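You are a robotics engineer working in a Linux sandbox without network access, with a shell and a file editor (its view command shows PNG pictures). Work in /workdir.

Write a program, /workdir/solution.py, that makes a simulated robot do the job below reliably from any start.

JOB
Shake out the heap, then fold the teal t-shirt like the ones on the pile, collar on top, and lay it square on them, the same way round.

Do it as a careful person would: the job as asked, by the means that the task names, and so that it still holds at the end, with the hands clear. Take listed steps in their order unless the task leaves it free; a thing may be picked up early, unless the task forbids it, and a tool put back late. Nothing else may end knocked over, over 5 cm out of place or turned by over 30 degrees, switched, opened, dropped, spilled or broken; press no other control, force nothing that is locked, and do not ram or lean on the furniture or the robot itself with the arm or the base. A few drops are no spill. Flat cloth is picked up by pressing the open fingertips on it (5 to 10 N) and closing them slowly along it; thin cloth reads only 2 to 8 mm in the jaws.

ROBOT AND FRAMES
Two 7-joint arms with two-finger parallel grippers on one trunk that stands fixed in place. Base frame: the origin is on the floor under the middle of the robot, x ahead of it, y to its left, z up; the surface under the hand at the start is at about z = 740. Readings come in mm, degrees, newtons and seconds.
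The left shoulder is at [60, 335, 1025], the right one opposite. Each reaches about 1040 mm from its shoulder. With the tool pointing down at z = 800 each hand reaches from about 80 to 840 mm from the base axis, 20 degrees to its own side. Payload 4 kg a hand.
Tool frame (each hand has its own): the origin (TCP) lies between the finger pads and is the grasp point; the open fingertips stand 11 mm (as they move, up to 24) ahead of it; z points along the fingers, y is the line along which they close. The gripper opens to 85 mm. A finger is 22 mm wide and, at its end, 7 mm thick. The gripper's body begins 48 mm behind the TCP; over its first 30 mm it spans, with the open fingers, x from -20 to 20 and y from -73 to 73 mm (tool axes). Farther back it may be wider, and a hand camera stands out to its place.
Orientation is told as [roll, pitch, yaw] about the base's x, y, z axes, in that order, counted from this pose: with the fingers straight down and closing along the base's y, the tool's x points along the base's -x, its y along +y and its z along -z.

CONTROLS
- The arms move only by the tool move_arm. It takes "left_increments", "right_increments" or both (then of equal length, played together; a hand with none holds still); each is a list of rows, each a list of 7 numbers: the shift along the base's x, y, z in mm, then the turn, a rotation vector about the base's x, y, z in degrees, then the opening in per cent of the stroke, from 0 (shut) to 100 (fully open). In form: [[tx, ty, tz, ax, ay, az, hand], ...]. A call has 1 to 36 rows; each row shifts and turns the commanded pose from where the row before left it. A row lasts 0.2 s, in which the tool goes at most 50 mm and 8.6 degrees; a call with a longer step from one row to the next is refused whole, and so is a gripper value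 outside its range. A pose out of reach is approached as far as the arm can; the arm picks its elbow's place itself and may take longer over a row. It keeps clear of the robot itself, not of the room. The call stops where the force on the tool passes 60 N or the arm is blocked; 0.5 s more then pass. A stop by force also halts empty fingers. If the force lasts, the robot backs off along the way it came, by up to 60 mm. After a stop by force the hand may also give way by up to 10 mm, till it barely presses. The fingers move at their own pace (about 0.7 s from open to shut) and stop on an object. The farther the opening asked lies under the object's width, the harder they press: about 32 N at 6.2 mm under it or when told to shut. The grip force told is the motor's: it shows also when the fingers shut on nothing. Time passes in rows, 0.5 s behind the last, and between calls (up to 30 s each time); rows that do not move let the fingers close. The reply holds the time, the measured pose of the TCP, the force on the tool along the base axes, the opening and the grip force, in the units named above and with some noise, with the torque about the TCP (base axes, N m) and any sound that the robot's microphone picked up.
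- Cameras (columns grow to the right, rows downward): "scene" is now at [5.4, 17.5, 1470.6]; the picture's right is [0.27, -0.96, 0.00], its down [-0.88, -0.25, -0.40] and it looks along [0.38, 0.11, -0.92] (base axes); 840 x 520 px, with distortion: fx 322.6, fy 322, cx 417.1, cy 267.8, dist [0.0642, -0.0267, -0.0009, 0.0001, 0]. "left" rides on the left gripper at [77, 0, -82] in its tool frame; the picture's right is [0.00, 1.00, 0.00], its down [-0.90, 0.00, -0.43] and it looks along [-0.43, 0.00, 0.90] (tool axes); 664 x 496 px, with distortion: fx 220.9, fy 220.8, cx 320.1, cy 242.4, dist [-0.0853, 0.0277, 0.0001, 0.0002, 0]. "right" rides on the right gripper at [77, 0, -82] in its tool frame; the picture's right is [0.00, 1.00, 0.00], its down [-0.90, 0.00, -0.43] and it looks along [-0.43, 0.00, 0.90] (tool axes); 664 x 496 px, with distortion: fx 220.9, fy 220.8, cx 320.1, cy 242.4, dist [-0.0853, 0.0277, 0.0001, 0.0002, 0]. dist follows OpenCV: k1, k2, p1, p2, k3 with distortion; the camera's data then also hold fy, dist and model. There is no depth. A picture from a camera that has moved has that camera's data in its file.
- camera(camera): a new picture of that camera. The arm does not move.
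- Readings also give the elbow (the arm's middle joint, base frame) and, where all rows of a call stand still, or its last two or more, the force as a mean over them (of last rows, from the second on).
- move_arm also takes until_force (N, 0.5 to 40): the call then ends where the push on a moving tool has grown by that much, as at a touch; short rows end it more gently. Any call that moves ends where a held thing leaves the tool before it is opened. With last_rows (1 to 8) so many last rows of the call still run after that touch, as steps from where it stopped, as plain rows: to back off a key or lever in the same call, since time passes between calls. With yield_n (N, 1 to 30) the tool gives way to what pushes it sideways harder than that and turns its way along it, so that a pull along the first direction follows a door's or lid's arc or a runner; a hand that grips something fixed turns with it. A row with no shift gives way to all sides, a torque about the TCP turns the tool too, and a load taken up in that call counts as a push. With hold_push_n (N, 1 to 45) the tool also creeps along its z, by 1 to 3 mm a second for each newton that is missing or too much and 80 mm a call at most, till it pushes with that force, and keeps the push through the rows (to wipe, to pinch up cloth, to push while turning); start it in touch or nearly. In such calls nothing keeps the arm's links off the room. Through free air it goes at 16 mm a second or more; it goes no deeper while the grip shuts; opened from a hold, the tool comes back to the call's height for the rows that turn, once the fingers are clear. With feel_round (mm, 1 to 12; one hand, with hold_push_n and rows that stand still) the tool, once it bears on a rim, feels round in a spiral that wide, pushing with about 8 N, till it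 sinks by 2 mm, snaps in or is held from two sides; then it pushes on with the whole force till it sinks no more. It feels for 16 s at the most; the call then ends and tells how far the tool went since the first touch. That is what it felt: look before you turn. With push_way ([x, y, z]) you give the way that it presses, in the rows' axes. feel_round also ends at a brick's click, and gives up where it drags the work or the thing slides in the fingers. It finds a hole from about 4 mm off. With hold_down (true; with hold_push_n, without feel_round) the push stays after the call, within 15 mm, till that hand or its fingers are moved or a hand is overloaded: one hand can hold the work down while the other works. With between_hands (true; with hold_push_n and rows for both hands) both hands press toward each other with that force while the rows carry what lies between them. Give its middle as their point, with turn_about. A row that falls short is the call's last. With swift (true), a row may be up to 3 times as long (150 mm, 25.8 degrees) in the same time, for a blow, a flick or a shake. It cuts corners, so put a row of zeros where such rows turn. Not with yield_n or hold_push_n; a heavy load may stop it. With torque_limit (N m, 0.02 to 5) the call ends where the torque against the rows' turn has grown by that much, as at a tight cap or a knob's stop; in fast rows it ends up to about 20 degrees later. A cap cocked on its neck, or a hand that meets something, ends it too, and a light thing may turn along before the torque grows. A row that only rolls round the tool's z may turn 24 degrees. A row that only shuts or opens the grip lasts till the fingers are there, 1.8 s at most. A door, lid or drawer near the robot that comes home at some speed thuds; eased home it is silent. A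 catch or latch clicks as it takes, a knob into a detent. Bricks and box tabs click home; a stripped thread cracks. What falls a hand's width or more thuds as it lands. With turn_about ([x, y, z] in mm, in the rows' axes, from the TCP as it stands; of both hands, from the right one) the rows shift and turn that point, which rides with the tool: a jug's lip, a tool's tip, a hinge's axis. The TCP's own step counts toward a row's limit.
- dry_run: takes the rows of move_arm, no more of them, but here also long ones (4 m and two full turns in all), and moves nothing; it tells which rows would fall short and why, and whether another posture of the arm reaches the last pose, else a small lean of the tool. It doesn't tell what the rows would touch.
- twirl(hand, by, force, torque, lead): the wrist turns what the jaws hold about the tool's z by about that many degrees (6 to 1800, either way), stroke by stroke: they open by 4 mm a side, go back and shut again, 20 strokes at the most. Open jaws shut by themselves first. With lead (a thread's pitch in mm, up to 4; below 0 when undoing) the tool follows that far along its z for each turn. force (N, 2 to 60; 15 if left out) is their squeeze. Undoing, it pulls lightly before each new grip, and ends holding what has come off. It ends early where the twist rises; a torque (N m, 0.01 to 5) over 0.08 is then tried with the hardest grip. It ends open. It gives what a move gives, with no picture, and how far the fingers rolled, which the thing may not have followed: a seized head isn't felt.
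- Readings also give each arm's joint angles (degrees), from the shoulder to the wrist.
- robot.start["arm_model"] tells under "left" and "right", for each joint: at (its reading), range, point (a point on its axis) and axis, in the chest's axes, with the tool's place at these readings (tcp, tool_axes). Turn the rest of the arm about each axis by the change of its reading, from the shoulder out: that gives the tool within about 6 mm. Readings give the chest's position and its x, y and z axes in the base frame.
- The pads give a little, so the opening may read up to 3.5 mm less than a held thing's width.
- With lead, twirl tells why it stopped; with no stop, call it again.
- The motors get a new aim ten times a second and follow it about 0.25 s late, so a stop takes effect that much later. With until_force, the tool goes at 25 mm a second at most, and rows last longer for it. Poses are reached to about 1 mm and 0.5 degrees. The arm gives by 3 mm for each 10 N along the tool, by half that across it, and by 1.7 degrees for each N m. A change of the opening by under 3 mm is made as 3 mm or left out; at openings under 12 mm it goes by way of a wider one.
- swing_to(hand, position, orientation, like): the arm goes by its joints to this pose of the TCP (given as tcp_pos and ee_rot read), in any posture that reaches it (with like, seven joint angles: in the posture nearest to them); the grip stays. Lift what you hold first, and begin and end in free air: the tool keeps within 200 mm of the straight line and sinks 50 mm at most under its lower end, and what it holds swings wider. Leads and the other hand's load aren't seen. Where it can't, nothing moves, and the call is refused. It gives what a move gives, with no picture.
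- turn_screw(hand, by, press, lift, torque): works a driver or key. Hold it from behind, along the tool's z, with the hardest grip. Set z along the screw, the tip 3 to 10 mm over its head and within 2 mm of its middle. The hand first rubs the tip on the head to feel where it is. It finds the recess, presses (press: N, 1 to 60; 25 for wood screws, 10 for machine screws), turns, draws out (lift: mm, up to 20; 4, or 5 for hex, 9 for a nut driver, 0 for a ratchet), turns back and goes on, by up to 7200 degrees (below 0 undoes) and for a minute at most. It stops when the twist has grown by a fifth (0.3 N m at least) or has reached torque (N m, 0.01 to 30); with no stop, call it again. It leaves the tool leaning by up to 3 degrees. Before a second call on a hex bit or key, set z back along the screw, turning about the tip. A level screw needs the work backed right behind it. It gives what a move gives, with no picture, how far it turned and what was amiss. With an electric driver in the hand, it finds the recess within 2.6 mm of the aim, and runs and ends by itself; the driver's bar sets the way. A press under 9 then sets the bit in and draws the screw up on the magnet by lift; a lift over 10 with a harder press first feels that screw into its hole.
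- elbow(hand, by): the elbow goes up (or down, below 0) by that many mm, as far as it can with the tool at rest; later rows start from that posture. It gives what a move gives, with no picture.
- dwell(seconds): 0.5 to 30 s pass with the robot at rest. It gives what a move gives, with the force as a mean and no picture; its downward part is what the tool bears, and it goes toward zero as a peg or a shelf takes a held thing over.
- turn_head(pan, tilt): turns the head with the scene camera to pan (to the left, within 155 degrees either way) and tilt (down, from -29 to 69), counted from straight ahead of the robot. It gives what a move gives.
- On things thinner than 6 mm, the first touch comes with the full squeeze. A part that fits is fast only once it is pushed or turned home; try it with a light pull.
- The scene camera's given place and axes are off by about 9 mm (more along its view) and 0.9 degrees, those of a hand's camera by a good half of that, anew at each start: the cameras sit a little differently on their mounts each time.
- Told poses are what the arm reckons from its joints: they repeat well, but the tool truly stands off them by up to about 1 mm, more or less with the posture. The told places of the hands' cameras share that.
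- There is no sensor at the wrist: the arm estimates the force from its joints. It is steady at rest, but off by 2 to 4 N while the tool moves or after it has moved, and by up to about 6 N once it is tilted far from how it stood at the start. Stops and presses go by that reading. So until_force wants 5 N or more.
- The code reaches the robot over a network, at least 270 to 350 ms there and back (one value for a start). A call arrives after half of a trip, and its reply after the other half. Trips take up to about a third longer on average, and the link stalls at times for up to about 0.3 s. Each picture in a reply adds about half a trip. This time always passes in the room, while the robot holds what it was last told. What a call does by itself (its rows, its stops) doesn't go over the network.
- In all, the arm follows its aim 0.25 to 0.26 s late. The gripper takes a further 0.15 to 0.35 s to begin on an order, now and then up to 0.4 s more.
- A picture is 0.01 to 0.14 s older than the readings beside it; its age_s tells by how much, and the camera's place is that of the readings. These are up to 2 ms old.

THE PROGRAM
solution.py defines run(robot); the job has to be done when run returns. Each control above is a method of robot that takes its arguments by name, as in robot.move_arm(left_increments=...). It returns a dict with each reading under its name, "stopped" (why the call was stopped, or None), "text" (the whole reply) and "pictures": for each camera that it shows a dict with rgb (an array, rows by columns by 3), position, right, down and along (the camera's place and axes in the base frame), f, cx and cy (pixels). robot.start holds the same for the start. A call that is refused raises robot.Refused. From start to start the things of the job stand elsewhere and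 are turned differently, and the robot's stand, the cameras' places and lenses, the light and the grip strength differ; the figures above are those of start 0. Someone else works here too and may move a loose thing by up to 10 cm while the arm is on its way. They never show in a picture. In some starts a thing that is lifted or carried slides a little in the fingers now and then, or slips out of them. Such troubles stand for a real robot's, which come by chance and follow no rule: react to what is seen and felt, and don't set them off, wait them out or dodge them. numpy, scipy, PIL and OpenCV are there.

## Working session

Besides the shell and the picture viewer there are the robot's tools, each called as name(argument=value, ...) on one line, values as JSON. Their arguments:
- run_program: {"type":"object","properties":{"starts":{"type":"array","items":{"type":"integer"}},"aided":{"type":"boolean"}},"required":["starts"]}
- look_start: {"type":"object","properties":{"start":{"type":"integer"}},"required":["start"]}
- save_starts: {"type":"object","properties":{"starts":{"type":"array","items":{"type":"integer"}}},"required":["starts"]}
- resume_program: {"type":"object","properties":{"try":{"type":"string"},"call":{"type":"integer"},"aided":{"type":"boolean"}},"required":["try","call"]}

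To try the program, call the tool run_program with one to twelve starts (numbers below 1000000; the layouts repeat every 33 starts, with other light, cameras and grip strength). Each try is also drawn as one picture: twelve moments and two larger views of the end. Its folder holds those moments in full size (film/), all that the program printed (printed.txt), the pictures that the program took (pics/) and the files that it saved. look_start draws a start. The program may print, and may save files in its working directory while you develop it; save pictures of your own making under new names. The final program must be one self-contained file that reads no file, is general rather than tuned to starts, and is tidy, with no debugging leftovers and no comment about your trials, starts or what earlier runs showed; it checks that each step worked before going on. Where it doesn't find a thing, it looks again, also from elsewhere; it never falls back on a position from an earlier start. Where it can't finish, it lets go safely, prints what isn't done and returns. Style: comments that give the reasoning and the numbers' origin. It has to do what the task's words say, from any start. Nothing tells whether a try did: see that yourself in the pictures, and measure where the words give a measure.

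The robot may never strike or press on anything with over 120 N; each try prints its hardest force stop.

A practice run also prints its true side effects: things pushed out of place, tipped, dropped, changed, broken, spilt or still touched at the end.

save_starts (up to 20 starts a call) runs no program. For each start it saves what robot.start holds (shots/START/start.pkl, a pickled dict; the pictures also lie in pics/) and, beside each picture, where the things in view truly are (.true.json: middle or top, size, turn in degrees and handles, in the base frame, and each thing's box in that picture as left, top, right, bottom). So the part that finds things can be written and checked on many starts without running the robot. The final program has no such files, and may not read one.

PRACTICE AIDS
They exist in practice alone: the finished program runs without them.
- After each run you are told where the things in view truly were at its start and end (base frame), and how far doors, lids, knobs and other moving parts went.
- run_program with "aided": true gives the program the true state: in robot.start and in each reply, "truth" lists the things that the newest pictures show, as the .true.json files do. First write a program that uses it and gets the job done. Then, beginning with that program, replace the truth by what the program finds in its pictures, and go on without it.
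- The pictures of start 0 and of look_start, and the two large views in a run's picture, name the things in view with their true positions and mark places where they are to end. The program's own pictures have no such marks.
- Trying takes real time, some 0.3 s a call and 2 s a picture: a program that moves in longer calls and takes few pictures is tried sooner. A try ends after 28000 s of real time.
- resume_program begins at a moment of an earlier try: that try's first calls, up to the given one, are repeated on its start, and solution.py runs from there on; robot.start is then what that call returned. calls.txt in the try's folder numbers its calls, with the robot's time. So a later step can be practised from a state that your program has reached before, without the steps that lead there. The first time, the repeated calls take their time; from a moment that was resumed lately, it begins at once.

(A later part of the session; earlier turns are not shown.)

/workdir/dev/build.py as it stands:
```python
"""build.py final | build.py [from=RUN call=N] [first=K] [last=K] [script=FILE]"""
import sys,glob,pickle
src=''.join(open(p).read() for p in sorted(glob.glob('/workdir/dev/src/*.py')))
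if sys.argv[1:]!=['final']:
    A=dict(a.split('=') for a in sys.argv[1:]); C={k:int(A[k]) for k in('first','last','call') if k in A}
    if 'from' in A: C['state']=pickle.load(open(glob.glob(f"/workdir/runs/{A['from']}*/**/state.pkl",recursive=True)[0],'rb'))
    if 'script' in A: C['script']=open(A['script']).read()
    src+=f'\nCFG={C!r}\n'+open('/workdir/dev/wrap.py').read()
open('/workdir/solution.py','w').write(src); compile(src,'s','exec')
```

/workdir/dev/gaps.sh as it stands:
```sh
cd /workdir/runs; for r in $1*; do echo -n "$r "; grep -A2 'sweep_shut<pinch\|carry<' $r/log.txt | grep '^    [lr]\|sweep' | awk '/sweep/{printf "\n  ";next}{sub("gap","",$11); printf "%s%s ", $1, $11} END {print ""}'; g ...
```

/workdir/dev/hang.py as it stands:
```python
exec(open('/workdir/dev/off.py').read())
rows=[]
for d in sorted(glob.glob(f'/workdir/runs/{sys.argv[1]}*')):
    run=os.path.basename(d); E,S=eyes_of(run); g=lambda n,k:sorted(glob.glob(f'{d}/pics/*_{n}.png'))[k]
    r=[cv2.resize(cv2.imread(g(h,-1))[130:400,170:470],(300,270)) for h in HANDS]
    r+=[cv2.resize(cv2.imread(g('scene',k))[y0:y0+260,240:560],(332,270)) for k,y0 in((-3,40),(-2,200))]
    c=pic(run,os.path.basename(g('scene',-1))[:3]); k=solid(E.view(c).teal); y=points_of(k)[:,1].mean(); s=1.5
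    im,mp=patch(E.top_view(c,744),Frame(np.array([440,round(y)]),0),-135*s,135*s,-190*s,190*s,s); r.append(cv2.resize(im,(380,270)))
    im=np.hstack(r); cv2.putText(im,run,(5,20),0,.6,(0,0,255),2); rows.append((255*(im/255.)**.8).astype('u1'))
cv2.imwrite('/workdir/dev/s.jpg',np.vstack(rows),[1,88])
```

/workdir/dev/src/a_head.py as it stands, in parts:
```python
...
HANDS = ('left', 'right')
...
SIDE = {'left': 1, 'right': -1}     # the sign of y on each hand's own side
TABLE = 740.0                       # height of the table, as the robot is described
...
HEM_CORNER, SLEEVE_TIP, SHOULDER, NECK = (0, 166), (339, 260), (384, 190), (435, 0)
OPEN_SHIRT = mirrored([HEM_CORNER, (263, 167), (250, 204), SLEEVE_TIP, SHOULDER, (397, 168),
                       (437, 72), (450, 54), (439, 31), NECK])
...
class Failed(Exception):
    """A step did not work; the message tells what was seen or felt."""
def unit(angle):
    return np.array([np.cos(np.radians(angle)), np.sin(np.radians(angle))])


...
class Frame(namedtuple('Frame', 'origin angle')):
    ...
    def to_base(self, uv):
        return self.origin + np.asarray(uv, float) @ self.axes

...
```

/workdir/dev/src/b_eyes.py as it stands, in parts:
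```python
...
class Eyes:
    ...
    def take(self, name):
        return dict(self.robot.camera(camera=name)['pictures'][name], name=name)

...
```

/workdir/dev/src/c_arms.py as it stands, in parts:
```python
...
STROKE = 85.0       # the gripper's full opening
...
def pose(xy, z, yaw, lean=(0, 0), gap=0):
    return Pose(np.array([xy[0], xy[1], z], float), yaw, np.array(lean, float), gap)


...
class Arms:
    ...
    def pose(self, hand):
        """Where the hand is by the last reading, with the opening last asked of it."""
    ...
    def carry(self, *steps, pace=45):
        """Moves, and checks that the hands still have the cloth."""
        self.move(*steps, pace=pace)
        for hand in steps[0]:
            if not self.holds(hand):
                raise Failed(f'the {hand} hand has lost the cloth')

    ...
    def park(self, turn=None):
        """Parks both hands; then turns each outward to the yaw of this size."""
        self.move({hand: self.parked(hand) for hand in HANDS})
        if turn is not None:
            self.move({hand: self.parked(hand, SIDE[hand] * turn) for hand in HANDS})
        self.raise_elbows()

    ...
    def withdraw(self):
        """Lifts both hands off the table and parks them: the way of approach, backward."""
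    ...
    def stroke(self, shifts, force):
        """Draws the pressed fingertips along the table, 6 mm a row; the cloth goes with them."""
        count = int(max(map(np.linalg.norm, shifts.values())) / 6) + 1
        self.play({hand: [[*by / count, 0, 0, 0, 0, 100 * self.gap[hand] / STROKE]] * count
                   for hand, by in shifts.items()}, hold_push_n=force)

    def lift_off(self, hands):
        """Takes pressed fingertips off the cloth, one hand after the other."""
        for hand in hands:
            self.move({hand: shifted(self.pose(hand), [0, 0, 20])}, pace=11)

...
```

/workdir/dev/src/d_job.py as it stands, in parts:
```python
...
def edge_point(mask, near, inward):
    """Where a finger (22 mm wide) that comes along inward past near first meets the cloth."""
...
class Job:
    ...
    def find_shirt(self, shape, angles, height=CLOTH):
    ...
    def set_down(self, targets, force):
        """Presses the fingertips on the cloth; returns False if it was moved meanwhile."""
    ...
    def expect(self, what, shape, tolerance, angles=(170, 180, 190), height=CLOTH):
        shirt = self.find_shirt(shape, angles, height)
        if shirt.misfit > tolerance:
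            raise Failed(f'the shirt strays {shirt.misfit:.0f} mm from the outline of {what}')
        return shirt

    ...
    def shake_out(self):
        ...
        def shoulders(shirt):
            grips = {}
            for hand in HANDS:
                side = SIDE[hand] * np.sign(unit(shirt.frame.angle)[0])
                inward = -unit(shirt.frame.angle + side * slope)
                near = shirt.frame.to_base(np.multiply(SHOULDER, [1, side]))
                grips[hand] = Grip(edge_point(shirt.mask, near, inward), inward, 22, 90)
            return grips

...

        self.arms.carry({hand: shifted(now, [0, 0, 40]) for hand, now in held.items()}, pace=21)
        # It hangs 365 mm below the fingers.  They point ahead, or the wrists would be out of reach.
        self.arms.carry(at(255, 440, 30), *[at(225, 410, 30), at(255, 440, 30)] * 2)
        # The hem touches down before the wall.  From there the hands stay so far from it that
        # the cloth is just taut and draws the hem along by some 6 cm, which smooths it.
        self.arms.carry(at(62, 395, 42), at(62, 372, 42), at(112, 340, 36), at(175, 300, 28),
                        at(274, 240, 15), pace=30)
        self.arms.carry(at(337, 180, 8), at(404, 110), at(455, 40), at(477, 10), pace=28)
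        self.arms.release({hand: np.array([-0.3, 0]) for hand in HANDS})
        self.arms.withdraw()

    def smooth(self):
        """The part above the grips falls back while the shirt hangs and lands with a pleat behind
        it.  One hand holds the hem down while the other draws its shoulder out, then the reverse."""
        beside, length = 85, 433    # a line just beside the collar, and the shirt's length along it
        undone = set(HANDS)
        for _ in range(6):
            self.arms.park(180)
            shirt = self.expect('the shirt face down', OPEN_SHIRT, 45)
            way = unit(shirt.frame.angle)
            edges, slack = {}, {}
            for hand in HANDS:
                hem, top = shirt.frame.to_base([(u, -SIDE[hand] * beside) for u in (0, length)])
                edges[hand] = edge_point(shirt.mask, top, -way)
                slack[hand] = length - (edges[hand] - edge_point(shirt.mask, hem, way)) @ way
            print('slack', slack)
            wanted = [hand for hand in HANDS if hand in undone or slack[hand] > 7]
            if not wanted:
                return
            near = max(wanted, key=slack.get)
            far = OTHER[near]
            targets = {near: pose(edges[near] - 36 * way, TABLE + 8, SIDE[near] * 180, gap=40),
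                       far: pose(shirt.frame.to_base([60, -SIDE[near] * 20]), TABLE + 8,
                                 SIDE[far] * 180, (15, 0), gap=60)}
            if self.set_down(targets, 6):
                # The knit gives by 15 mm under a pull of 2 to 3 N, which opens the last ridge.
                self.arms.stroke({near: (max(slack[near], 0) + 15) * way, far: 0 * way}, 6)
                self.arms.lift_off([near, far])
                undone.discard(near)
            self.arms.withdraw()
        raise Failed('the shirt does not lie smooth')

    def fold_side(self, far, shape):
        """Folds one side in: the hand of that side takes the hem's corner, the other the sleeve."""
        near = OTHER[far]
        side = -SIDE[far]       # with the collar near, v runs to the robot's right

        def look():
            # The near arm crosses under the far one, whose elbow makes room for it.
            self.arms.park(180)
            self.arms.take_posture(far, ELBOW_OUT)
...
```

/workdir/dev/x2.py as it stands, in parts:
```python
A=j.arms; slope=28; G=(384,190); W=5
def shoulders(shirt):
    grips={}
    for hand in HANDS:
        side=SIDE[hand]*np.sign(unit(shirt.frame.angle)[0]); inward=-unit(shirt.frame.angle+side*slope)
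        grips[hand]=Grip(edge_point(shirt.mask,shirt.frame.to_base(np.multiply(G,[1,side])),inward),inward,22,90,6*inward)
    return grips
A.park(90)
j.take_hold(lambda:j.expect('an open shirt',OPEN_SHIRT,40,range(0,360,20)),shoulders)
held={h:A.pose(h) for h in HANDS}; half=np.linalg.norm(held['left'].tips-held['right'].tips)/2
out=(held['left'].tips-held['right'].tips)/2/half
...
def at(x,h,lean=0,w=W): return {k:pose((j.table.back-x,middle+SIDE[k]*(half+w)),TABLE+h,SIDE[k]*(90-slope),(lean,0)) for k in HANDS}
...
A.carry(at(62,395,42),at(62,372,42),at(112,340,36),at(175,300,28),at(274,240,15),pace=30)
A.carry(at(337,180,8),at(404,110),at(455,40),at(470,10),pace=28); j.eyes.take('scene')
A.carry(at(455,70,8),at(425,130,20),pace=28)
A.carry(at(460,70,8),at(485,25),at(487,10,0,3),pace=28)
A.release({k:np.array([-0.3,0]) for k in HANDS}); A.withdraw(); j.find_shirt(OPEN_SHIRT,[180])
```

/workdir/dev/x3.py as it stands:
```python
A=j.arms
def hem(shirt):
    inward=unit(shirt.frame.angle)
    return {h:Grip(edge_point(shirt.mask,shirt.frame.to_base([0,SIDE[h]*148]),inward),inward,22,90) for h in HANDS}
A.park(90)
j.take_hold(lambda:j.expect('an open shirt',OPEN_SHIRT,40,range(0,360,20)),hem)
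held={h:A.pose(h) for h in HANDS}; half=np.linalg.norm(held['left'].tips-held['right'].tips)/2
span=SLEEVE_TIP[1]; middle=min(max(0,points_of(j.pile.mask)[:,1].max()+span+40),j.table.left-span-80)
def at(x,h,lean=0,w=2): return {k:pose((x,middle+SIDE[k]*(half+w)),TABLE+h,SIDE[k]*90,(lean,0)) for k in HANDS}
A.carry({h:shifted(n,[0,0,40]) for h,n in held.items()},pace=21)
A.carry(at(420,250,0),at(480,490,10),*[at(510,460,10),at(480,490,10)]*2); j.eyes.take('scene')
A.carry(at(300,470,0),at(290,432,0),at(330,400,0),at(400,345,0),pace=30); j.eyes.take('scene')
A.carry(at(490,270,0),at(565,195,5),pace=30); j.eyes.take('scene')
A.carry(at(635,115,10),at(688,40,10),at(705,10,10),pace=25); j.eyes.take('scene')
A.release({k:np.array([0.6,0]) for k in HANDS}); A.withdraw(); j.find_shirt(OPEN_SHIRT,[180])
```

View /workdir/dev/s.jpg

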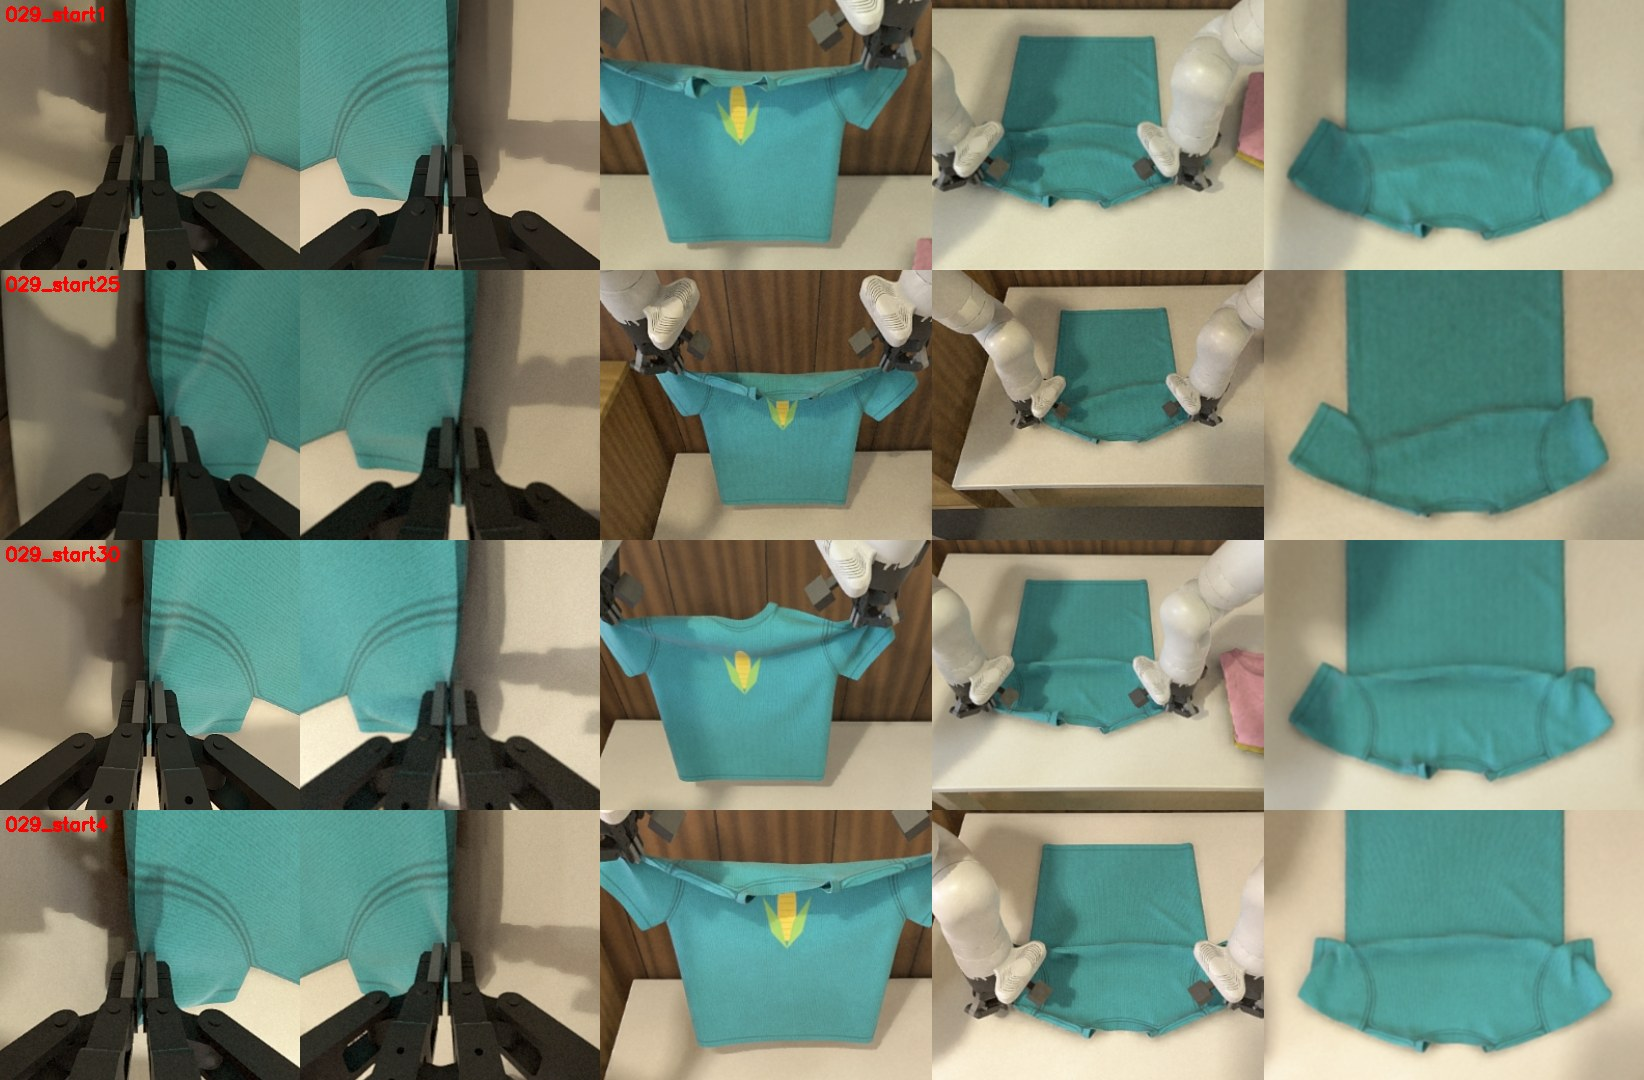

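```bash
cd /workdir/dev; python3 - <<'E'
s=open('x2.py').read()
s=s.replace("W=5","W=4; D,MG=30,14").replace("inward,22,90,6*inward)","inward,D,90)").replace(",shoulders)\n",",shoulders,margin=MG)\n")
s=s.replace("""at(470,10),pace=28); j.eyes.take('scene')
A.carry(at(455,70,8),at(425,130,20),pace=28)
A.carry(at(460,70,8),at(485,25),at(487,10,0,3),pace=28)""","at(477,10),pace=28); j.eyes.take('scene')")
open('x2.py','w').write(s); open('x3.py','w').write(s.replace("D,MG=30,14","D,MG=36,-8").replace("(384,190)","(384,192)"))
E
python3 build.py script=x2.py
```

```text
(no output)
```

run_program(starts=[30,1,4], aided=true)

```text
start 30: the program ran to its end; ended at 108 s after 58 calls; force stops 0; side effects: none; picture: runs/030_start30/film.png
truly, at the start (base frame, mm): teal t-shirt middle [491.0, 48.0, 742.0], its own corners (two of the hem, then the upper outer ends) [[281.0, 241.0, 742.0], [242.0, -90.0, 742.0], [575.0, -216.0, 743.0], [634.0, 285.0, 743.0]], the middle of its top edge [693.0, 24.0, 742.0], 100% lying open; folded pink t-shirt middle [377.0, -336.0, 771.0], turned -93.0 degrees; folded yellow t-shirt middle [375.0, -348.0, 750.0], turned -96.0 degrees
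truly, at the end (base frame, mm): teal t-shirt middle [469.0, 54.0, 743.0], its own corners (two of the hem, then the upper outer ends) [[695.0, 216.0, 742.0], [695.0, -108.0, 742.0], [364.0, -192.0, 753.0], [363.0, 297.0, 753.0]], the middle of its top edge [283.0, 54.0, 742.0], 99% lying open; folded pink t-shirt middle [377.0, -336.0, 771.0], turned -93.0 degrees; folded yellow t-shirt middle [375.0, -348.0, 750.0], turned -96.0 degrees
pile [377, -338] a-2.1 top775 w181 table [201, 827, 458, -590] true [377, -336, 771] -3.0
right elbow min y -336.1

start 1: the program ran to its end; ended at 105 s after 58 calls; force stops 0; side effects: none; picture: runs/030_start1/film.png
truly, at the start (base frame, mm): teal t-shirt middle [460.0, 59.0, 742.0], its own corners (two of the hem, then the upper outer ends) [[235.0, 234.0, 742.0], [223.0, -99.0, 742.0], [566.0, -198.0, 743.0], [584.0, 307.0, 743.0]], the middle of its top edge [663.0, 51.0, 742.0], 100% lying open; folded pink t-shirt middle [477.0, -346.0, 771.0], turned -111.0 degrees; folded yellow t-shirt middle [472.0, -350.0, 750.0], turned -113.0 degrees
truly, at the end (base frame, mm): teal t-shirt middle [471.0, 68.0, 743.0], its own corners (two of the hem, then the upper outer ends) [[696.0, 230.0, 742.0], [696.0, -94.0, 742.0], [367.0, -174.0, 754.0], [370.0, 311.0, 754.0]], the middle of its top edge [287.0, 69.0, 742.0], 98% lying open; folded pink t-shirt middle [477.0, -346.0, 771.0], turned -111.0 degrees; folded yellow t-shirt middle [472.0, -350.0, 750.0], turned -113.0 degrees
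pile [477, -347] a-20.0 top775 w180 table [202, 829, 507, -539] true [477, -346, 771] -21.0
right elbow min y -338.1

start 4: the program ran to its end; ended at 112 s after 59 calls; force stops 0; side effects: none; picture: runs/030_start4/film.png
truly, at the start (base frame, mm): teal t-shirt middle [450.0, -67.0, 742.0], its own corners (two of the hem, then the upper outer ends) [[214.0, 93.0, 742.0], [224.0, -240.0, 742.0], [572.0, -316.0, 743.0], [557.0, 189.0, 743.0]], the middle of its top edge [653.0, -61.0, 742.0], 100% lying open; folded pink t-shirt middle [474.0, -519.0, 771.0], turned -82.0 degrees; folded yellow t-shirt middle [476.0, -522.0, 750.0], turned -85.0 degrees
truly, at the end (base frame, mm): teal t-shirt middle [470.0, 4.0, 743.0], its own corners (two of the hem, then the upper outer ends) [[692.0, 173.0, 742.0], [700.0, -152.0, 742.0], [365.0, -243.0, 751.0], [363.0, 245.0, 755.0]], the middle of its top edge [281.0, 0.0, 742.0], 99% lying open; folded pink t-shirt middle [474.0, -519.0, 771.0], turned -82.0 degrees
pile [473, -520] a8.4 top778 w179 table [201, 826, 355, -689] true [474, -519, 771] 8.0
right elbow min y -369.0
```

```bash
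cd /workdir/dev; python3 build.py script=x3.py
```

```text
(no output)
```

run_program(starts=[30,1,4], aided=true)

```text
start 30: the program ran to its end; ended at 109 s after 58 calls; force stops 0; side effects: none; picture: runs/031_start30/film.png
truly, at the start (base frame, mm): teal t-shirt middle [491.0, 48.0, 742.0], its own corners (two of the hem, then the upper outer ends) [[281.0, 241.0, 742.0], [242.0, -90.0, 742.0], [575.0, -216.0, 743.0], [634.0, 285.0, 743.0]], the middle of its top edge [693.0, 24.0, 742.0], 100% lying open; folded pink t-shirt middle [377.0, -336.0, 771.0], turned -93.0 degrees; folded yellow t-shirt middle [375.0, -348.0, 750.0], turned -96.0 degrees
truly, at the end (base frame, mm): teal t-shirt middle [467.0, 52.0, 744.0], its own corners (two of the hem, then the upper outer ends) [[692.0, 217.0, 742.0], [694.0, -108.0, 742.0], [361.0, -194.0, 753.0], [378.0, 288.0, 762.0]], the middle of its top edge [308.0, 45.0, 773.0], 96% lying open; folded pink t-shirt middle [377.0, -336.0, 771.0], turned -93.0 degrees; folded yellow t-shirt middle [375.0, -348.0, 750.0], turned -96.0 degrees
pile [378, -338] a-2.0 top774 w181 table [201, 827, 458, -590] true [377, -336, 771] -3.0
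right elbow min y -336.0

start 1: the program ran to its end; ended at 108 s after 58 calls; force stops 0; side effects: none; picture: runs/031_start1/film.png
truly, at the start (base frame, mm): teal t-shirt middle [460.0, 59.0, 742.0], its own corners (two of the hem, then the upper outer ends) [[235.0, 234.0, 742.0], [223.0, -99.0, 742.0], [566.0, -198.0, 743.0], [584.0, 307.0, 743.0]], the middle of its top edge [663.0, 51.0, 742.0], 100% lying open; folded pink t-shirt middle [477.0, -346.0, 771.0], turned -111.0 degrees; folded yellow t-shirt middle [472.0, -350.0, 750.0], turned -113.0 degrees
truly, at the end (base frame, mm): teal t-shirt middle [468.0, 67.0, 743.0], its own corners (two of the hem, then the upper outer ends) [[695.0, 232.0, 742.0], [695.0, -96.0, 742.0], [357.0, -181.0, 748.0], [391.0, 295.0, 761.0]], the middle of its top edge [291.0, 63.0, 759.0], 95% lying open; folded pink t-shirt middle [477.0, -346.0, 771.0], turned -111.0 degrees; folded yellow t-shirt middle [472.0, -350.0, 750.0], turned -113.0 degrees
pile [477, -347] a-20.0 top775 w179 table [202, 829, 507, -539] true [477, -346, 771] -21.0
right elbow min y -337.2

start 4: the program ran to its end; ended at 111 s after 58 calls; force stops 0; side effects: none; picture: runs/031_start4/film.png
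truly, at the start (base frame, mm): teal t-shirt middle [450.0, -67.0, 742.0], its own corners (two of the hem, then the upper outer ends) [[214.0, 93.0, 742.0], [224.0, -240.0, 742.0], [572.0, -316.0, 743.0], [557.0, 189.0, 743.0]], the middle of its top edge [653.0, -61.0, 742.0], 100% lying open; folded pink t-shirt middle [474.0, -519.0, 771.0], turned -82.0 degrees; folded yellow t-shirt middle [476.0, -522.0, 750.0], turned -85.0 degrees
truly, at the end (base frame, mm): teal t-shirt middle [466.0, -1.0, 743.0], its own corners (two of the hem, then the upper outer ends) [[694.0, 161.0, 742.0], [692.0, -164.0, 742.0], [357.0, -247.0, 754.0], [378.0, 237.0, 761.0]], the middle of its top edge [299.0, -8.0, 759.0], 96% lying open; folded pink t-shirt middle [474.0, -519.0, 771.0], turned -82.0 degrees
pile [473, -520] a8.3 top778 w179 table [201, 826, 355, -689] true [474, -519, 771] 8.0
right elbow min y -369.8
```

```bash
cd /workdir/dev; python3 hang.py '03[01]'; sh gaps.sh '03[01]'
```

```text
030_start1 
  l3.5 r4.0 l3.5 r3.5 l3.2 r3.5 l3.2 r3.5 l3.2 r4.0 
2 16 
030_start30 
  l2.7 r5.1 l2.7 r3.1 l2.7 r3.1 l2.7 r3.1 l2.7 r3.1 
2 17 
030_start4 
  l4.5 r3.5 l2.8 r3.5 l2.8 r3.5 l2.8 r3.5 l2.8 r3.5 
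2 14 
031_start1 
  l3.2 r4.5 l3.2 r4.5 l3.2 r4.0 l2.8 r4.0 l2.8 r4.0 
2 41 
031_start30 
  l3.5 r3.5 l3.5 r3.5 l3.1 r3.1 l3.1 r2.7 l3.1 r2.7 
2 43 
031_start4 
  l4.0 r4.0 l4.0 r3.5 l3.5 r3.5 l3.2 r3.2 l3.2 r3.2 
2 41 
```

View /workdir/dev/s.jpg

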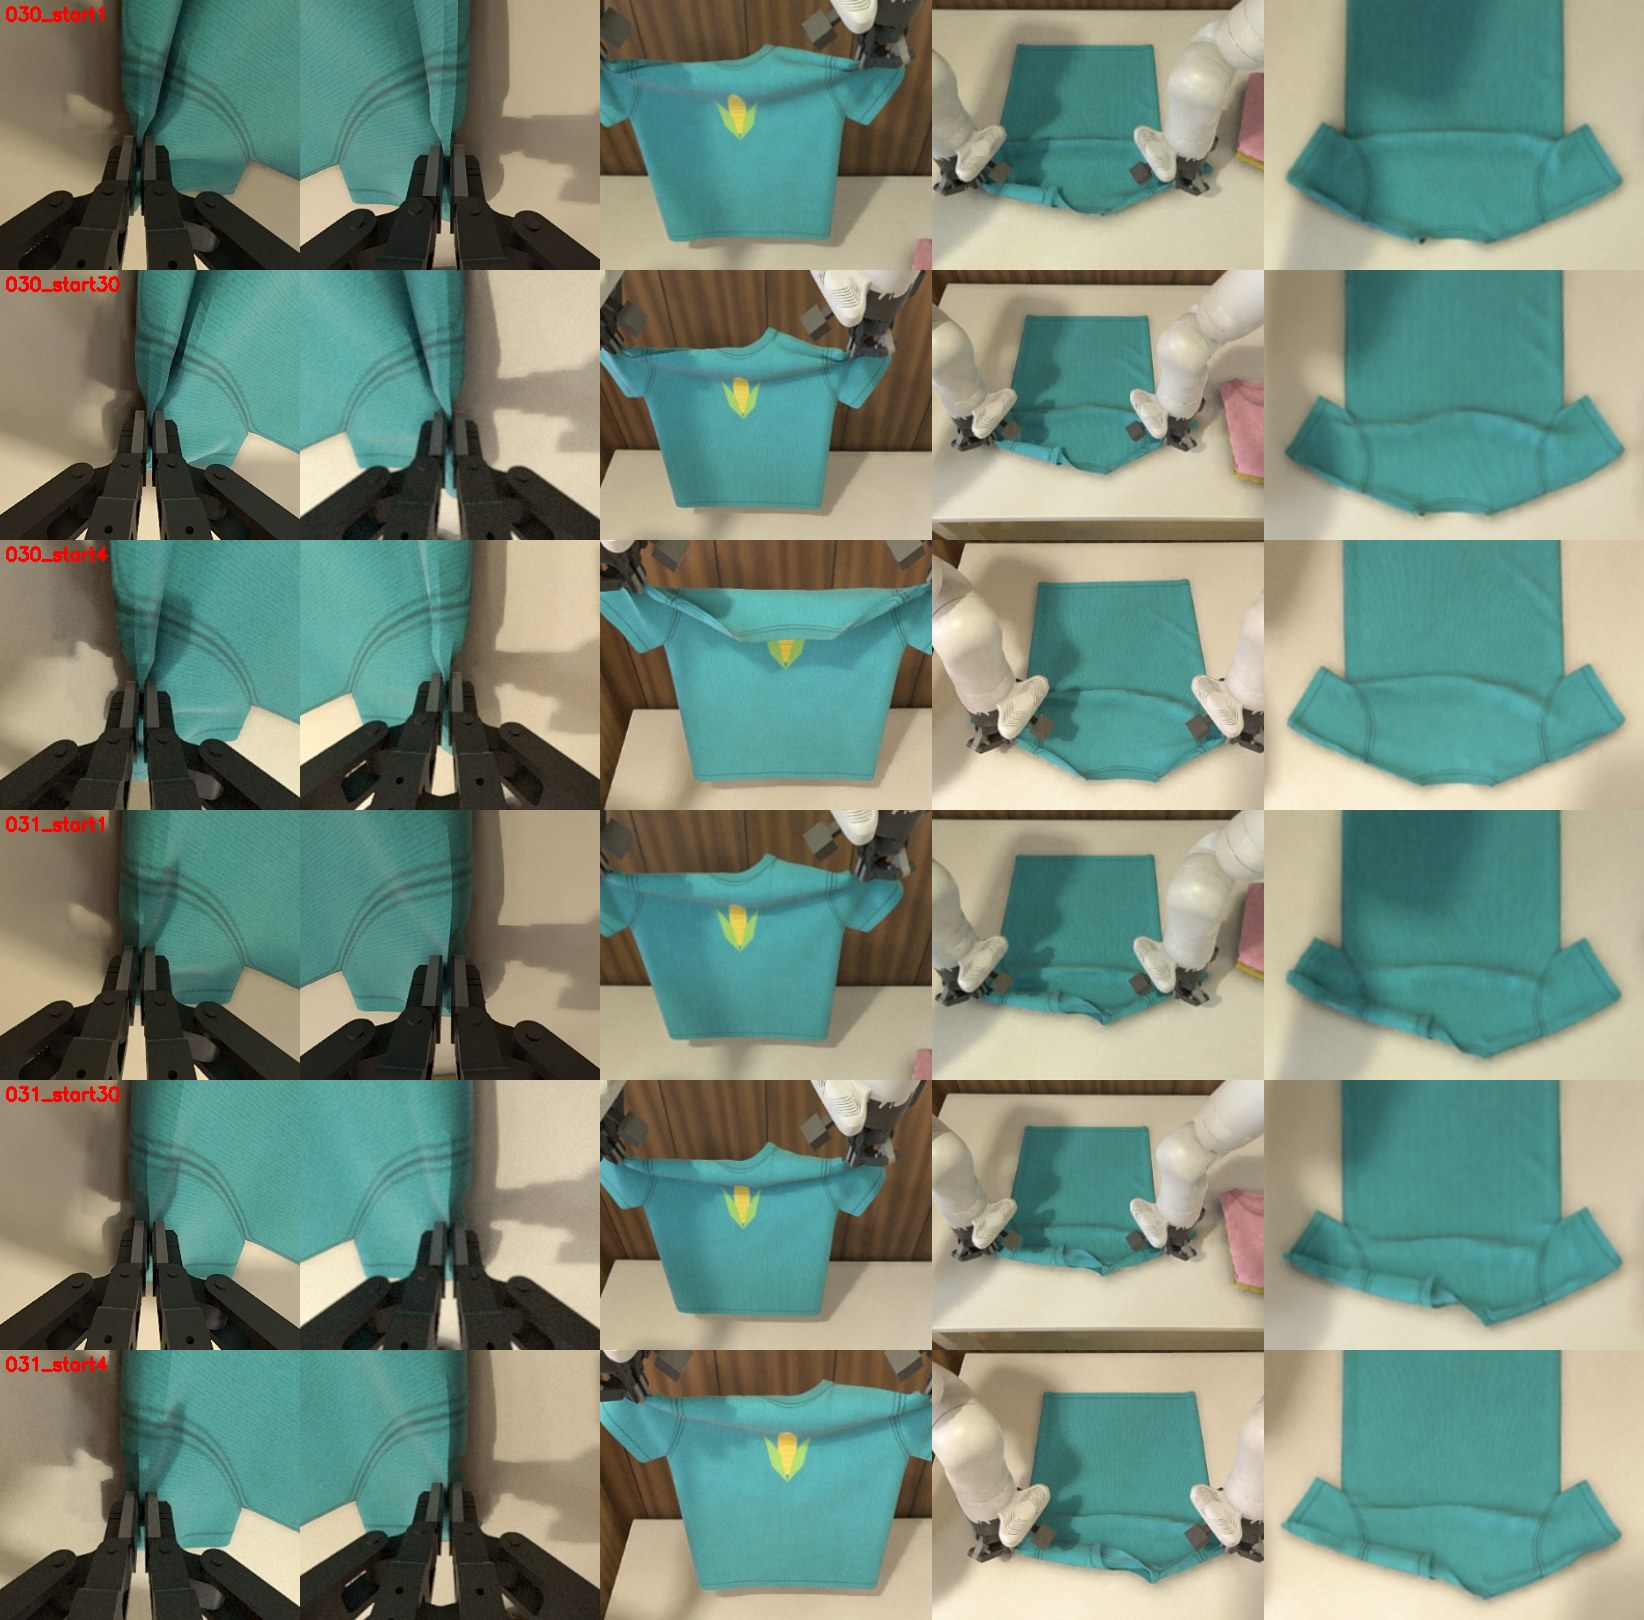

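```bash
cd /workdir/dev; cat > x4.py <<'E'
A=j.arms
A.park(180)
def measure():
    shirt=j.find_shirt(OPEN_SHIRT,[170,180,190]); way=unit(shirt.frame.angle); F=shirt.frame
    sl=[(L-(edge_point(shirt.mask,F.to_base([L-10,v]),-way)-edge_point(shirt.mask,F.to_base([0,v]),way))@way) for v,L in((-120,420),(0,435),(120,420))]
    print('slack',np.round(sl)); return shirt,way,F,sl[1]
shirt,way,F,slack=measure()
e=edge_point(shirt.mask,F.to_base([425,0]),-way); h=edge_point(shirt.mask,F.to_base([0,0]),way)
near,far='right','left'
j.set_down({near:pose(e-30*way,TABLE+8,SIDE[near]*180,gap=85),far:pose(h+70*way,TABLE+8,SIDE[far]*180,(12,0),gap=85)},6)
A.stroke({near:way*(slack+6),far:0*way},6); A.lift_off([far,near]); A.withdraw()
shirt,way,F,slack=measure()
P={k:edge_point(shirt.mask,F.to_base([420,-SIDE[k]*115]),-way)-34*way for k in HANDS}
j.set_down({k:pose(P[k],TABLE+8,SIDE[k]*180,gap=50) for k in HANDS},6)
A.stroke({k:20*way+SIDE[k]*np.array([0,5]) for k in HANDS},6); A.lift_off(HANDS); A.withdraw()
measure()
E
python3 build.py from=030_start30 call=58 script=x4.py
```

```text
(no output)
```

resume_program(try="030_start30", call=58, aided=true)

```text
start 30: the program ran to its end; ended at 163 s after 37 calls; force stops 0; side effects: none; picture: runs/032_start30/film.png
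truly, at the start (base frame, mm): teal t-shirt middle [491.0, 48.0, 742.0], its own corners (two of the hem, then the upper outer ends) [[281.0, 241.0, 742.0], [242.0, -90.0, 742.0], [575.0, -216.0, 743.0], [634.0, 285.0, 743.0]], the middle of its top edge [693.0, 24.0, 742.0], 100% lying open; folded pink t-shirt middle [377.0, -336.0, 771.0], turned -93.0 degrees; folded yellow t-shirt middle [375.0, -348.0, 750.0], turned -96.0 degrees
truly, at the end (base frame, mm): teal t-shirt middle [443.0, 55.0, 743.0], its own corners (two of the hem, then the upper outer ends) [[674.0, 216.0, 742.0], [672.0, -107.0, 742.0], [338.0, -191.0, 752.0], [335.0, 300.0, 750.0]], the middle of its top edge [246.0, 55.0, 742.0], 100% lying open; folded pink t-shirt middle [377.0, -336.0, 771.0], turned -93.0 degrees; folded yellow t-shirt middle [375.0, -348.0, 750.0], turned -96.0 degrees
pile [377, -338] a-2.1 top775 w181 table [201, 827, 458, -590] 
slack [19. 16. 19.]
slack [13.  2. 12.]
slack [9. 1. 8.]
right elbow min y -303.9
```

```bash
cd /workdir/dev; python3 build.py from=029_start1 call=60 script=x4.py
```

```text
(no output)
```

resume_program(try="029_start1", call=60, aided=true)

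```text
start 1: the program ran to its end; ended at 167 s after 39 calls; force stops 0; side effects: none; picture: runs/033_start1/film.png
truly, at the start (base frame, mm): teal t-shirt middle [460.0, 59.0, 742.0], its own corners (two of the hem, then the upper outer ends) [[235.0, 234.0, 742.0], [223.0, -99.0, 742.0], [566.0, -198.0, 743.0], [584.0, 307.0, 743.0]], the middle of its top edge [663.0, 51.0, 742.0], 100% lying open; folded pink t-shirt middle [477.0, -346.0, 771.0], turned -111.0 degrees; folded yellow t-shirt middle [472.0, -350.0, 750.0], turned -113.0 degrees
truly, at the end (base frame, mm): teal t-shirt middle [449.0, 68.0, 743.0], its own corners (two of the hem, then the upper outer ends) [[679.0, 228.0, 742.0], [675.0, -95.0, 742.0], [338.0, -174.0, 749.0], [351.0, 309.0, 752.0]], the middle of its top edge [252.0, 70.0, 742.0], 100% lying open; folded pink t-shirt middle [477.0, -346.0, 771.0], turned -111.0 degrees; folded yellow t-shirt middle [472.0, -350.0, 750.0], turned -113.0 degrees
pile [477, -347] a-20.1 top776 w179 table [202, 828, 507, -539] 
slack [21. 28. 13.]
slack [16.  4. 11.]
slack [12.  4.  8.]
right elbow min y -332.0
```

```bash
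cd /workdir/dev; python3 seq.py 032 033
```

```text
(no output)
```

View /workdir/dev/s.jpg

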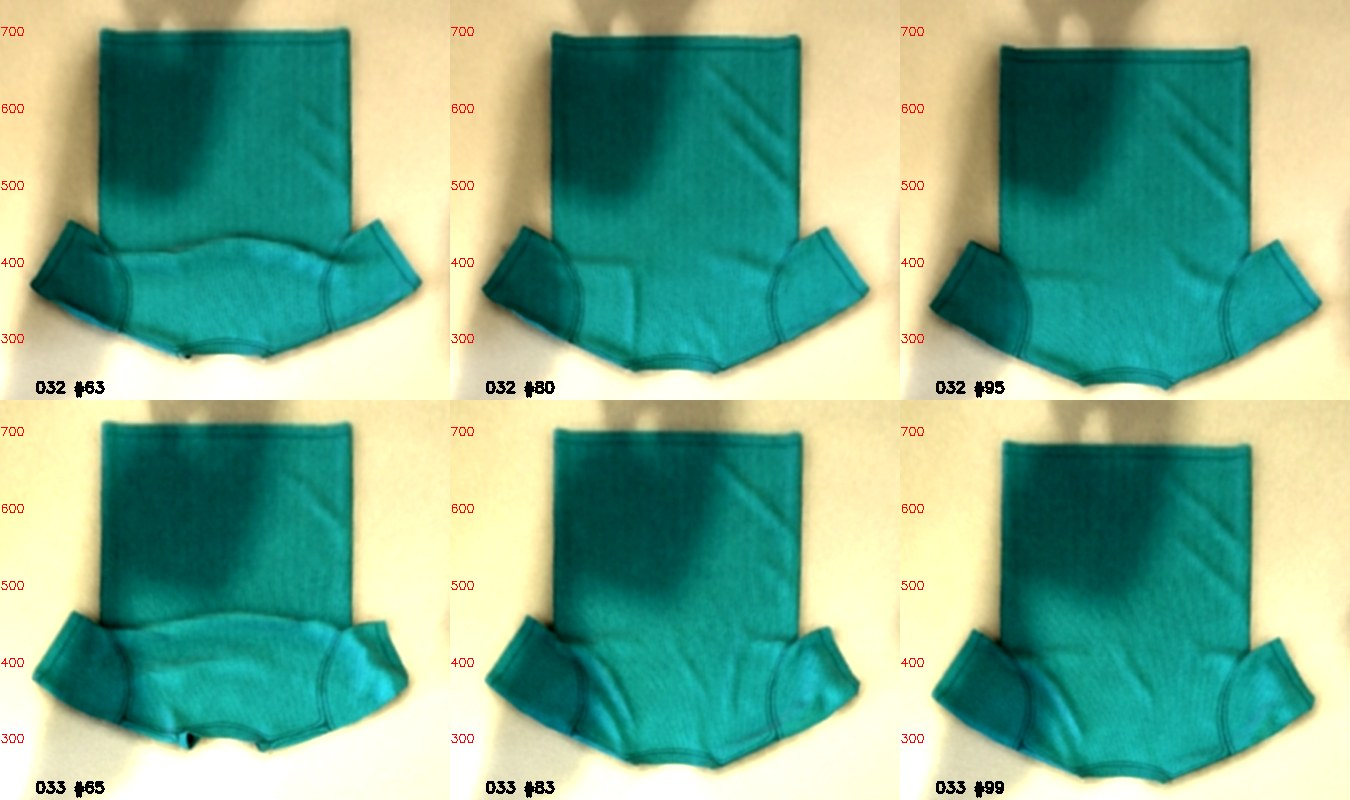

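```bash
cd /workdir/dev; python3 - <<'E'
p='src/d_job.py'; s=open(p).read()
a=s.index("    def smooth(self):"); b=s.index("    def fold_side(")
s=s[:a]+'''    def smooth(self):
        """The part above the grips flops over while the shirt hangs and lands with a pleat behind
        it.  One hand holds the hem down while the other draws that pleat out at the neck; then
        both stroke the shoulders toward the robot and a little apart."""
        self.arms.park(180)
        for _ in range(5):
            shirt = self.expect('the shirt face down', OPEN_SHIRT, 45)
            way = unit(shirt.frame.angle)
            hem = edge_point(shirt.mask, shirt.frame.origin, way)
            neck = edge_point(shirt.mask, shirt.frame.to_base(NECK) - 10 * way, -way)
            slack = NECK[0] - (neck - hem) @ way
            print('slack', round(slack))
            if slack > 7:
                targets = {'left': pose(hem + 70 * way, TABLE + 8, 180, (12, 0), STROKE),
                           'right': pose(neck - 30 * way, TABLE + 8, -180, gap=STROKE)}
                # The knit gives a little; stretched much further it rises in wrinkles lengthwise.
                shifts = {'left': 0 * way, 'right': (slack + 6) * way}
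            else:
                shoulders = {hand: shirt.frame.to_base([420, -SIDE[hand] * 115]) for hand in HANDS}
                targets = {hand: pose(edge_point(shirt.mask, near, -way) - 34 * way,
                                      TABLE + 8, SIDE[hand] * 180, gap=50)
                           for hand, near in shoulders.items()}
                # This also brings the hem to where both hands reach it with upright fingers.
                travel = max(15, hem[0] - (self.table.back - 142))
                shifts = {hand: travel * way + (0, SIDE[hand] * 5) for hand in HANDS}
            stroked = self.set_down(targets, 6)
            if stroked:
                self.arms.stroke(shifts, 6)
                self.arms.lift_off(HANDS)
            self.arms.withdraw()
            if stroked and slack <= 7:
                return
        raise Failed('the shirt does not lie smooth')

'''+s[b:]
s=s.replace("inward), inward, 22, 90)","inward), inward, 24, 90)").replace("at(404, 110), at(455, 40), at(477, 10)","at(402, 110), at(450, 40), at(470, 10)")
open(p,'w').write(s)
E
python3 build.py
```

```text
(no output)
```

run_program(starts=[30,1,25,0], aided=true)

```text
start 30: the program ran to its end; ended at 303 s after 166 calls; force stops 0; side effects: none; picture: runs/034_start30/film.png
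truly, at the start (base frame, mm): teal t-shirt middle [491.0, 48.0, 742.0], its own corners (two of the hem, then the upper outer ends) [[281.0, 241.0, 742.0], [242.0, -90.0, 742.0], [575.0, -216.0, 743.0], [634.0, 285.0, 743.0]], the middle of its top edge [693.0, 24.0, 742.0], 100% lying open; folded pink t-shirt middle [377.0, -336.0, 771.0], turned -93.0 degrees; folded yellow t-shirt middle [375.0, -348.0, 750.0], turned -96.0 degrees
truly, at the end (base frame, mm): teal t-shirt middle [342.0, -336.0, 794.0], its own corners (two of the hem, then the upper outer ends) [[442.0, -309.0, 788.0], [445.0, -374.0, 793.0], [366.0, -288.0, 791.0], [346.0, -386.0, 794.0]], the middle of its top edge [446.0, -338.0, 788.0], 25% lying open; folded pink t-shirt middle [377.0, -336.0, 771.0], turned -93.0 degrees; folded yellow t-shirt middle [375.0, -348.0, 750.0], turned -96.0 degrees
pile [377, -338] a-2.1 top774 w181 table [201, 827, 458, -590] true [377, -336, 771] -3.0
== shake_out done at call 53, 106s, 230r
slack 5
== smooth done at call 72, 135s, 275r
== fold_side done at call 94, 174s, 346r
== fold_side done at call 116, 212s, 411r
== fold_hem done at call 136, 248s, 513r
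== lay_on_pile done at call 156, 288s, 701r
right elbow min y -405.1

start 1: the program ran to its end; ended at 129 s after 68 calls; force stops 0; side effects: kid tee is still touched; picture: runs/034_start1/film.png
truly, at the start (base frame, mm): teal t-shirt middle [460.0, 59.0, 742.0], its own corners (two of the hem, then the upper outer ends) [[235.0, 234.0, 742.0], [223.0, -99.0, 742.0], [566.0, -198.0, 743.0], [584.0, 307.0, 743.0]], the middle of its top edge [663.0, 51.0, 742.0], 100% lying open; folded pink t-shirt middle [477.0, -346.0, 771.0], turned -111.0 degrees; folded yellow t-shirt middle [472.0, -350.0, 750.0], turned -113.0 degrees
truly, at the end (base frame, mm): teal t-shirt middle [487.0, 65.0, 743.0], its own corners (two of the hem, then the upper outer ends) [[715.0, 228.0, 742.0], [714.0, -98.0, 742.0], [381.0, -176.0, 754.0], [376.0, 313.0, 750.0]], the middle of its top edge [302.0, 65.0, 742.0], 99% lying open; folded pink t-shirt middle [477.0, -346.0, 771.0], turned -111.0 degrees; folded yellow t-shirt middle [472.0, -350.0, 750.0], turned -113.0 degrees
pile [477, -347] a-20.1 top775 w180 table [202, 829, 507, -539] true [477, -346, 771] -21.0
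== shake_out done at call 54, 106s, 204r
slack 16
Not done: the fingertips found no table to press on
right elbow min y -336.0

start 25: the program ran to its end; ended at 332 s after 188 calls; force stops 0; side effects: none; picture: runs/034_start25/film.png
truly, at the start (base frame, mm): teal t-shirt middle [527.0, -58.0, 742.0], its own corners (two of the hem, then the upper outer ends) [[360.0, 173.0, 742.0], [255.0, -143.0, 742.0], [555.0, -333.0, 742.0], [715.0, 145.0, 743.0]], the middle of its top edge [719.0, -122.0, 742.0], 100% lying open; folded pink t-shirt middle [504.0, -513.0, 771.0], turned -80.0 degrees; folded yellow t-shirt middle [507.0, -515.0, 750.0], turned -82.0 degrees
truly, at the end (base frame, mm): teal t-shirt middle [480.0, -529.0, 794.0], its own corners (two of the hem, then the upper outer ends) [[573.0, -468.0, 797.0], [574.0, -529.0, 795.0], [478.0, -481.0, 791.0], [494.0, -574.0, 796.0]], the middle of its top edge [580.0, -495.0, 801.0], 26% lying open; folded pink t-shirt middle [504.0, -513.0, 771.0], turned -80.0 degrees; potato middle [400.0, 620.0, 1076.0], turned 8.0 degrees
pile [506, -513] a11.4 top780 w177 table [205, 823, 353, -687] true [504, -513, 771] 10.0
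== shake_out done at call 54, 107s, 199r
slack 8
slack 6
== smooth done at call 92, 161s, 288r
== fold_side done at call 115, 200s, 362r
== fold_side done at call 137, 239s, 438r
== fold_hem done at call 158, 274s, 541r
== lay_on_pile done at call 178, 314s, 735r
right elbow min y -405.1

start 0: the program ran to its end; ended at 322 s after 182 calls; force stops 0; side effects: none; picture: runs/034_start0/film.png
truly, at the start (base frame, mm): teal t-shirt middle [502.0, 25.0, 742.0], its own corners (two of the hem, then the upper outer ends) [[279.0, 202.0, 742.0], [263.0, -131.0, 742.0], [605.0, -233.0, 743.0], [629.0, 271.0, 743.0]], the middle of its top edge [705.0, 15.0, 742.0], 100% lying open; folded pink t-shirt middle [537.0, -399.0, 771.0], turned -76.0 degrees; folded yellow t-shirt middle [539.0, -401.0, 750.0], turned -78.0 degrees
truly, at the end (base frame, mm): teal t-shirt middle [515.0, -415.0, 795.0], its own corners (two of the hem, then the upper outer ends) [[604.0, -339.0, 801.0], [611.0, -397.0, 798.0], [504.0, -365.0, 794.0], [533.0, -458.0, 794.0]], the middle of its top edge [608.0, -382.0, 800.0], 26% lying open; folded pink t-shirt middle [537.0, -399.0, 771.0], turned -76.0 degrees; folded yellow t-shirt middle [539.0, -401.0, 750.0], turned -78.0 degrees
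pile [537, -397] a14.8 top779 w177 table [202, 826, 456, -588] true [537, -399, 771] 14.0
== shake_out done at call 53, 101s, 175r
slack 11
slack 3
== smooth done at call 88, 154s, 264r
== fold_side done at call 110, 193s, 334r
== fold_side done at call 132, 231s, 401r
== fold_hem done at call 152, 266s, 484r
== lay_on_pile done at call 172, 306s, 677r
right elbow min y -405.0
```

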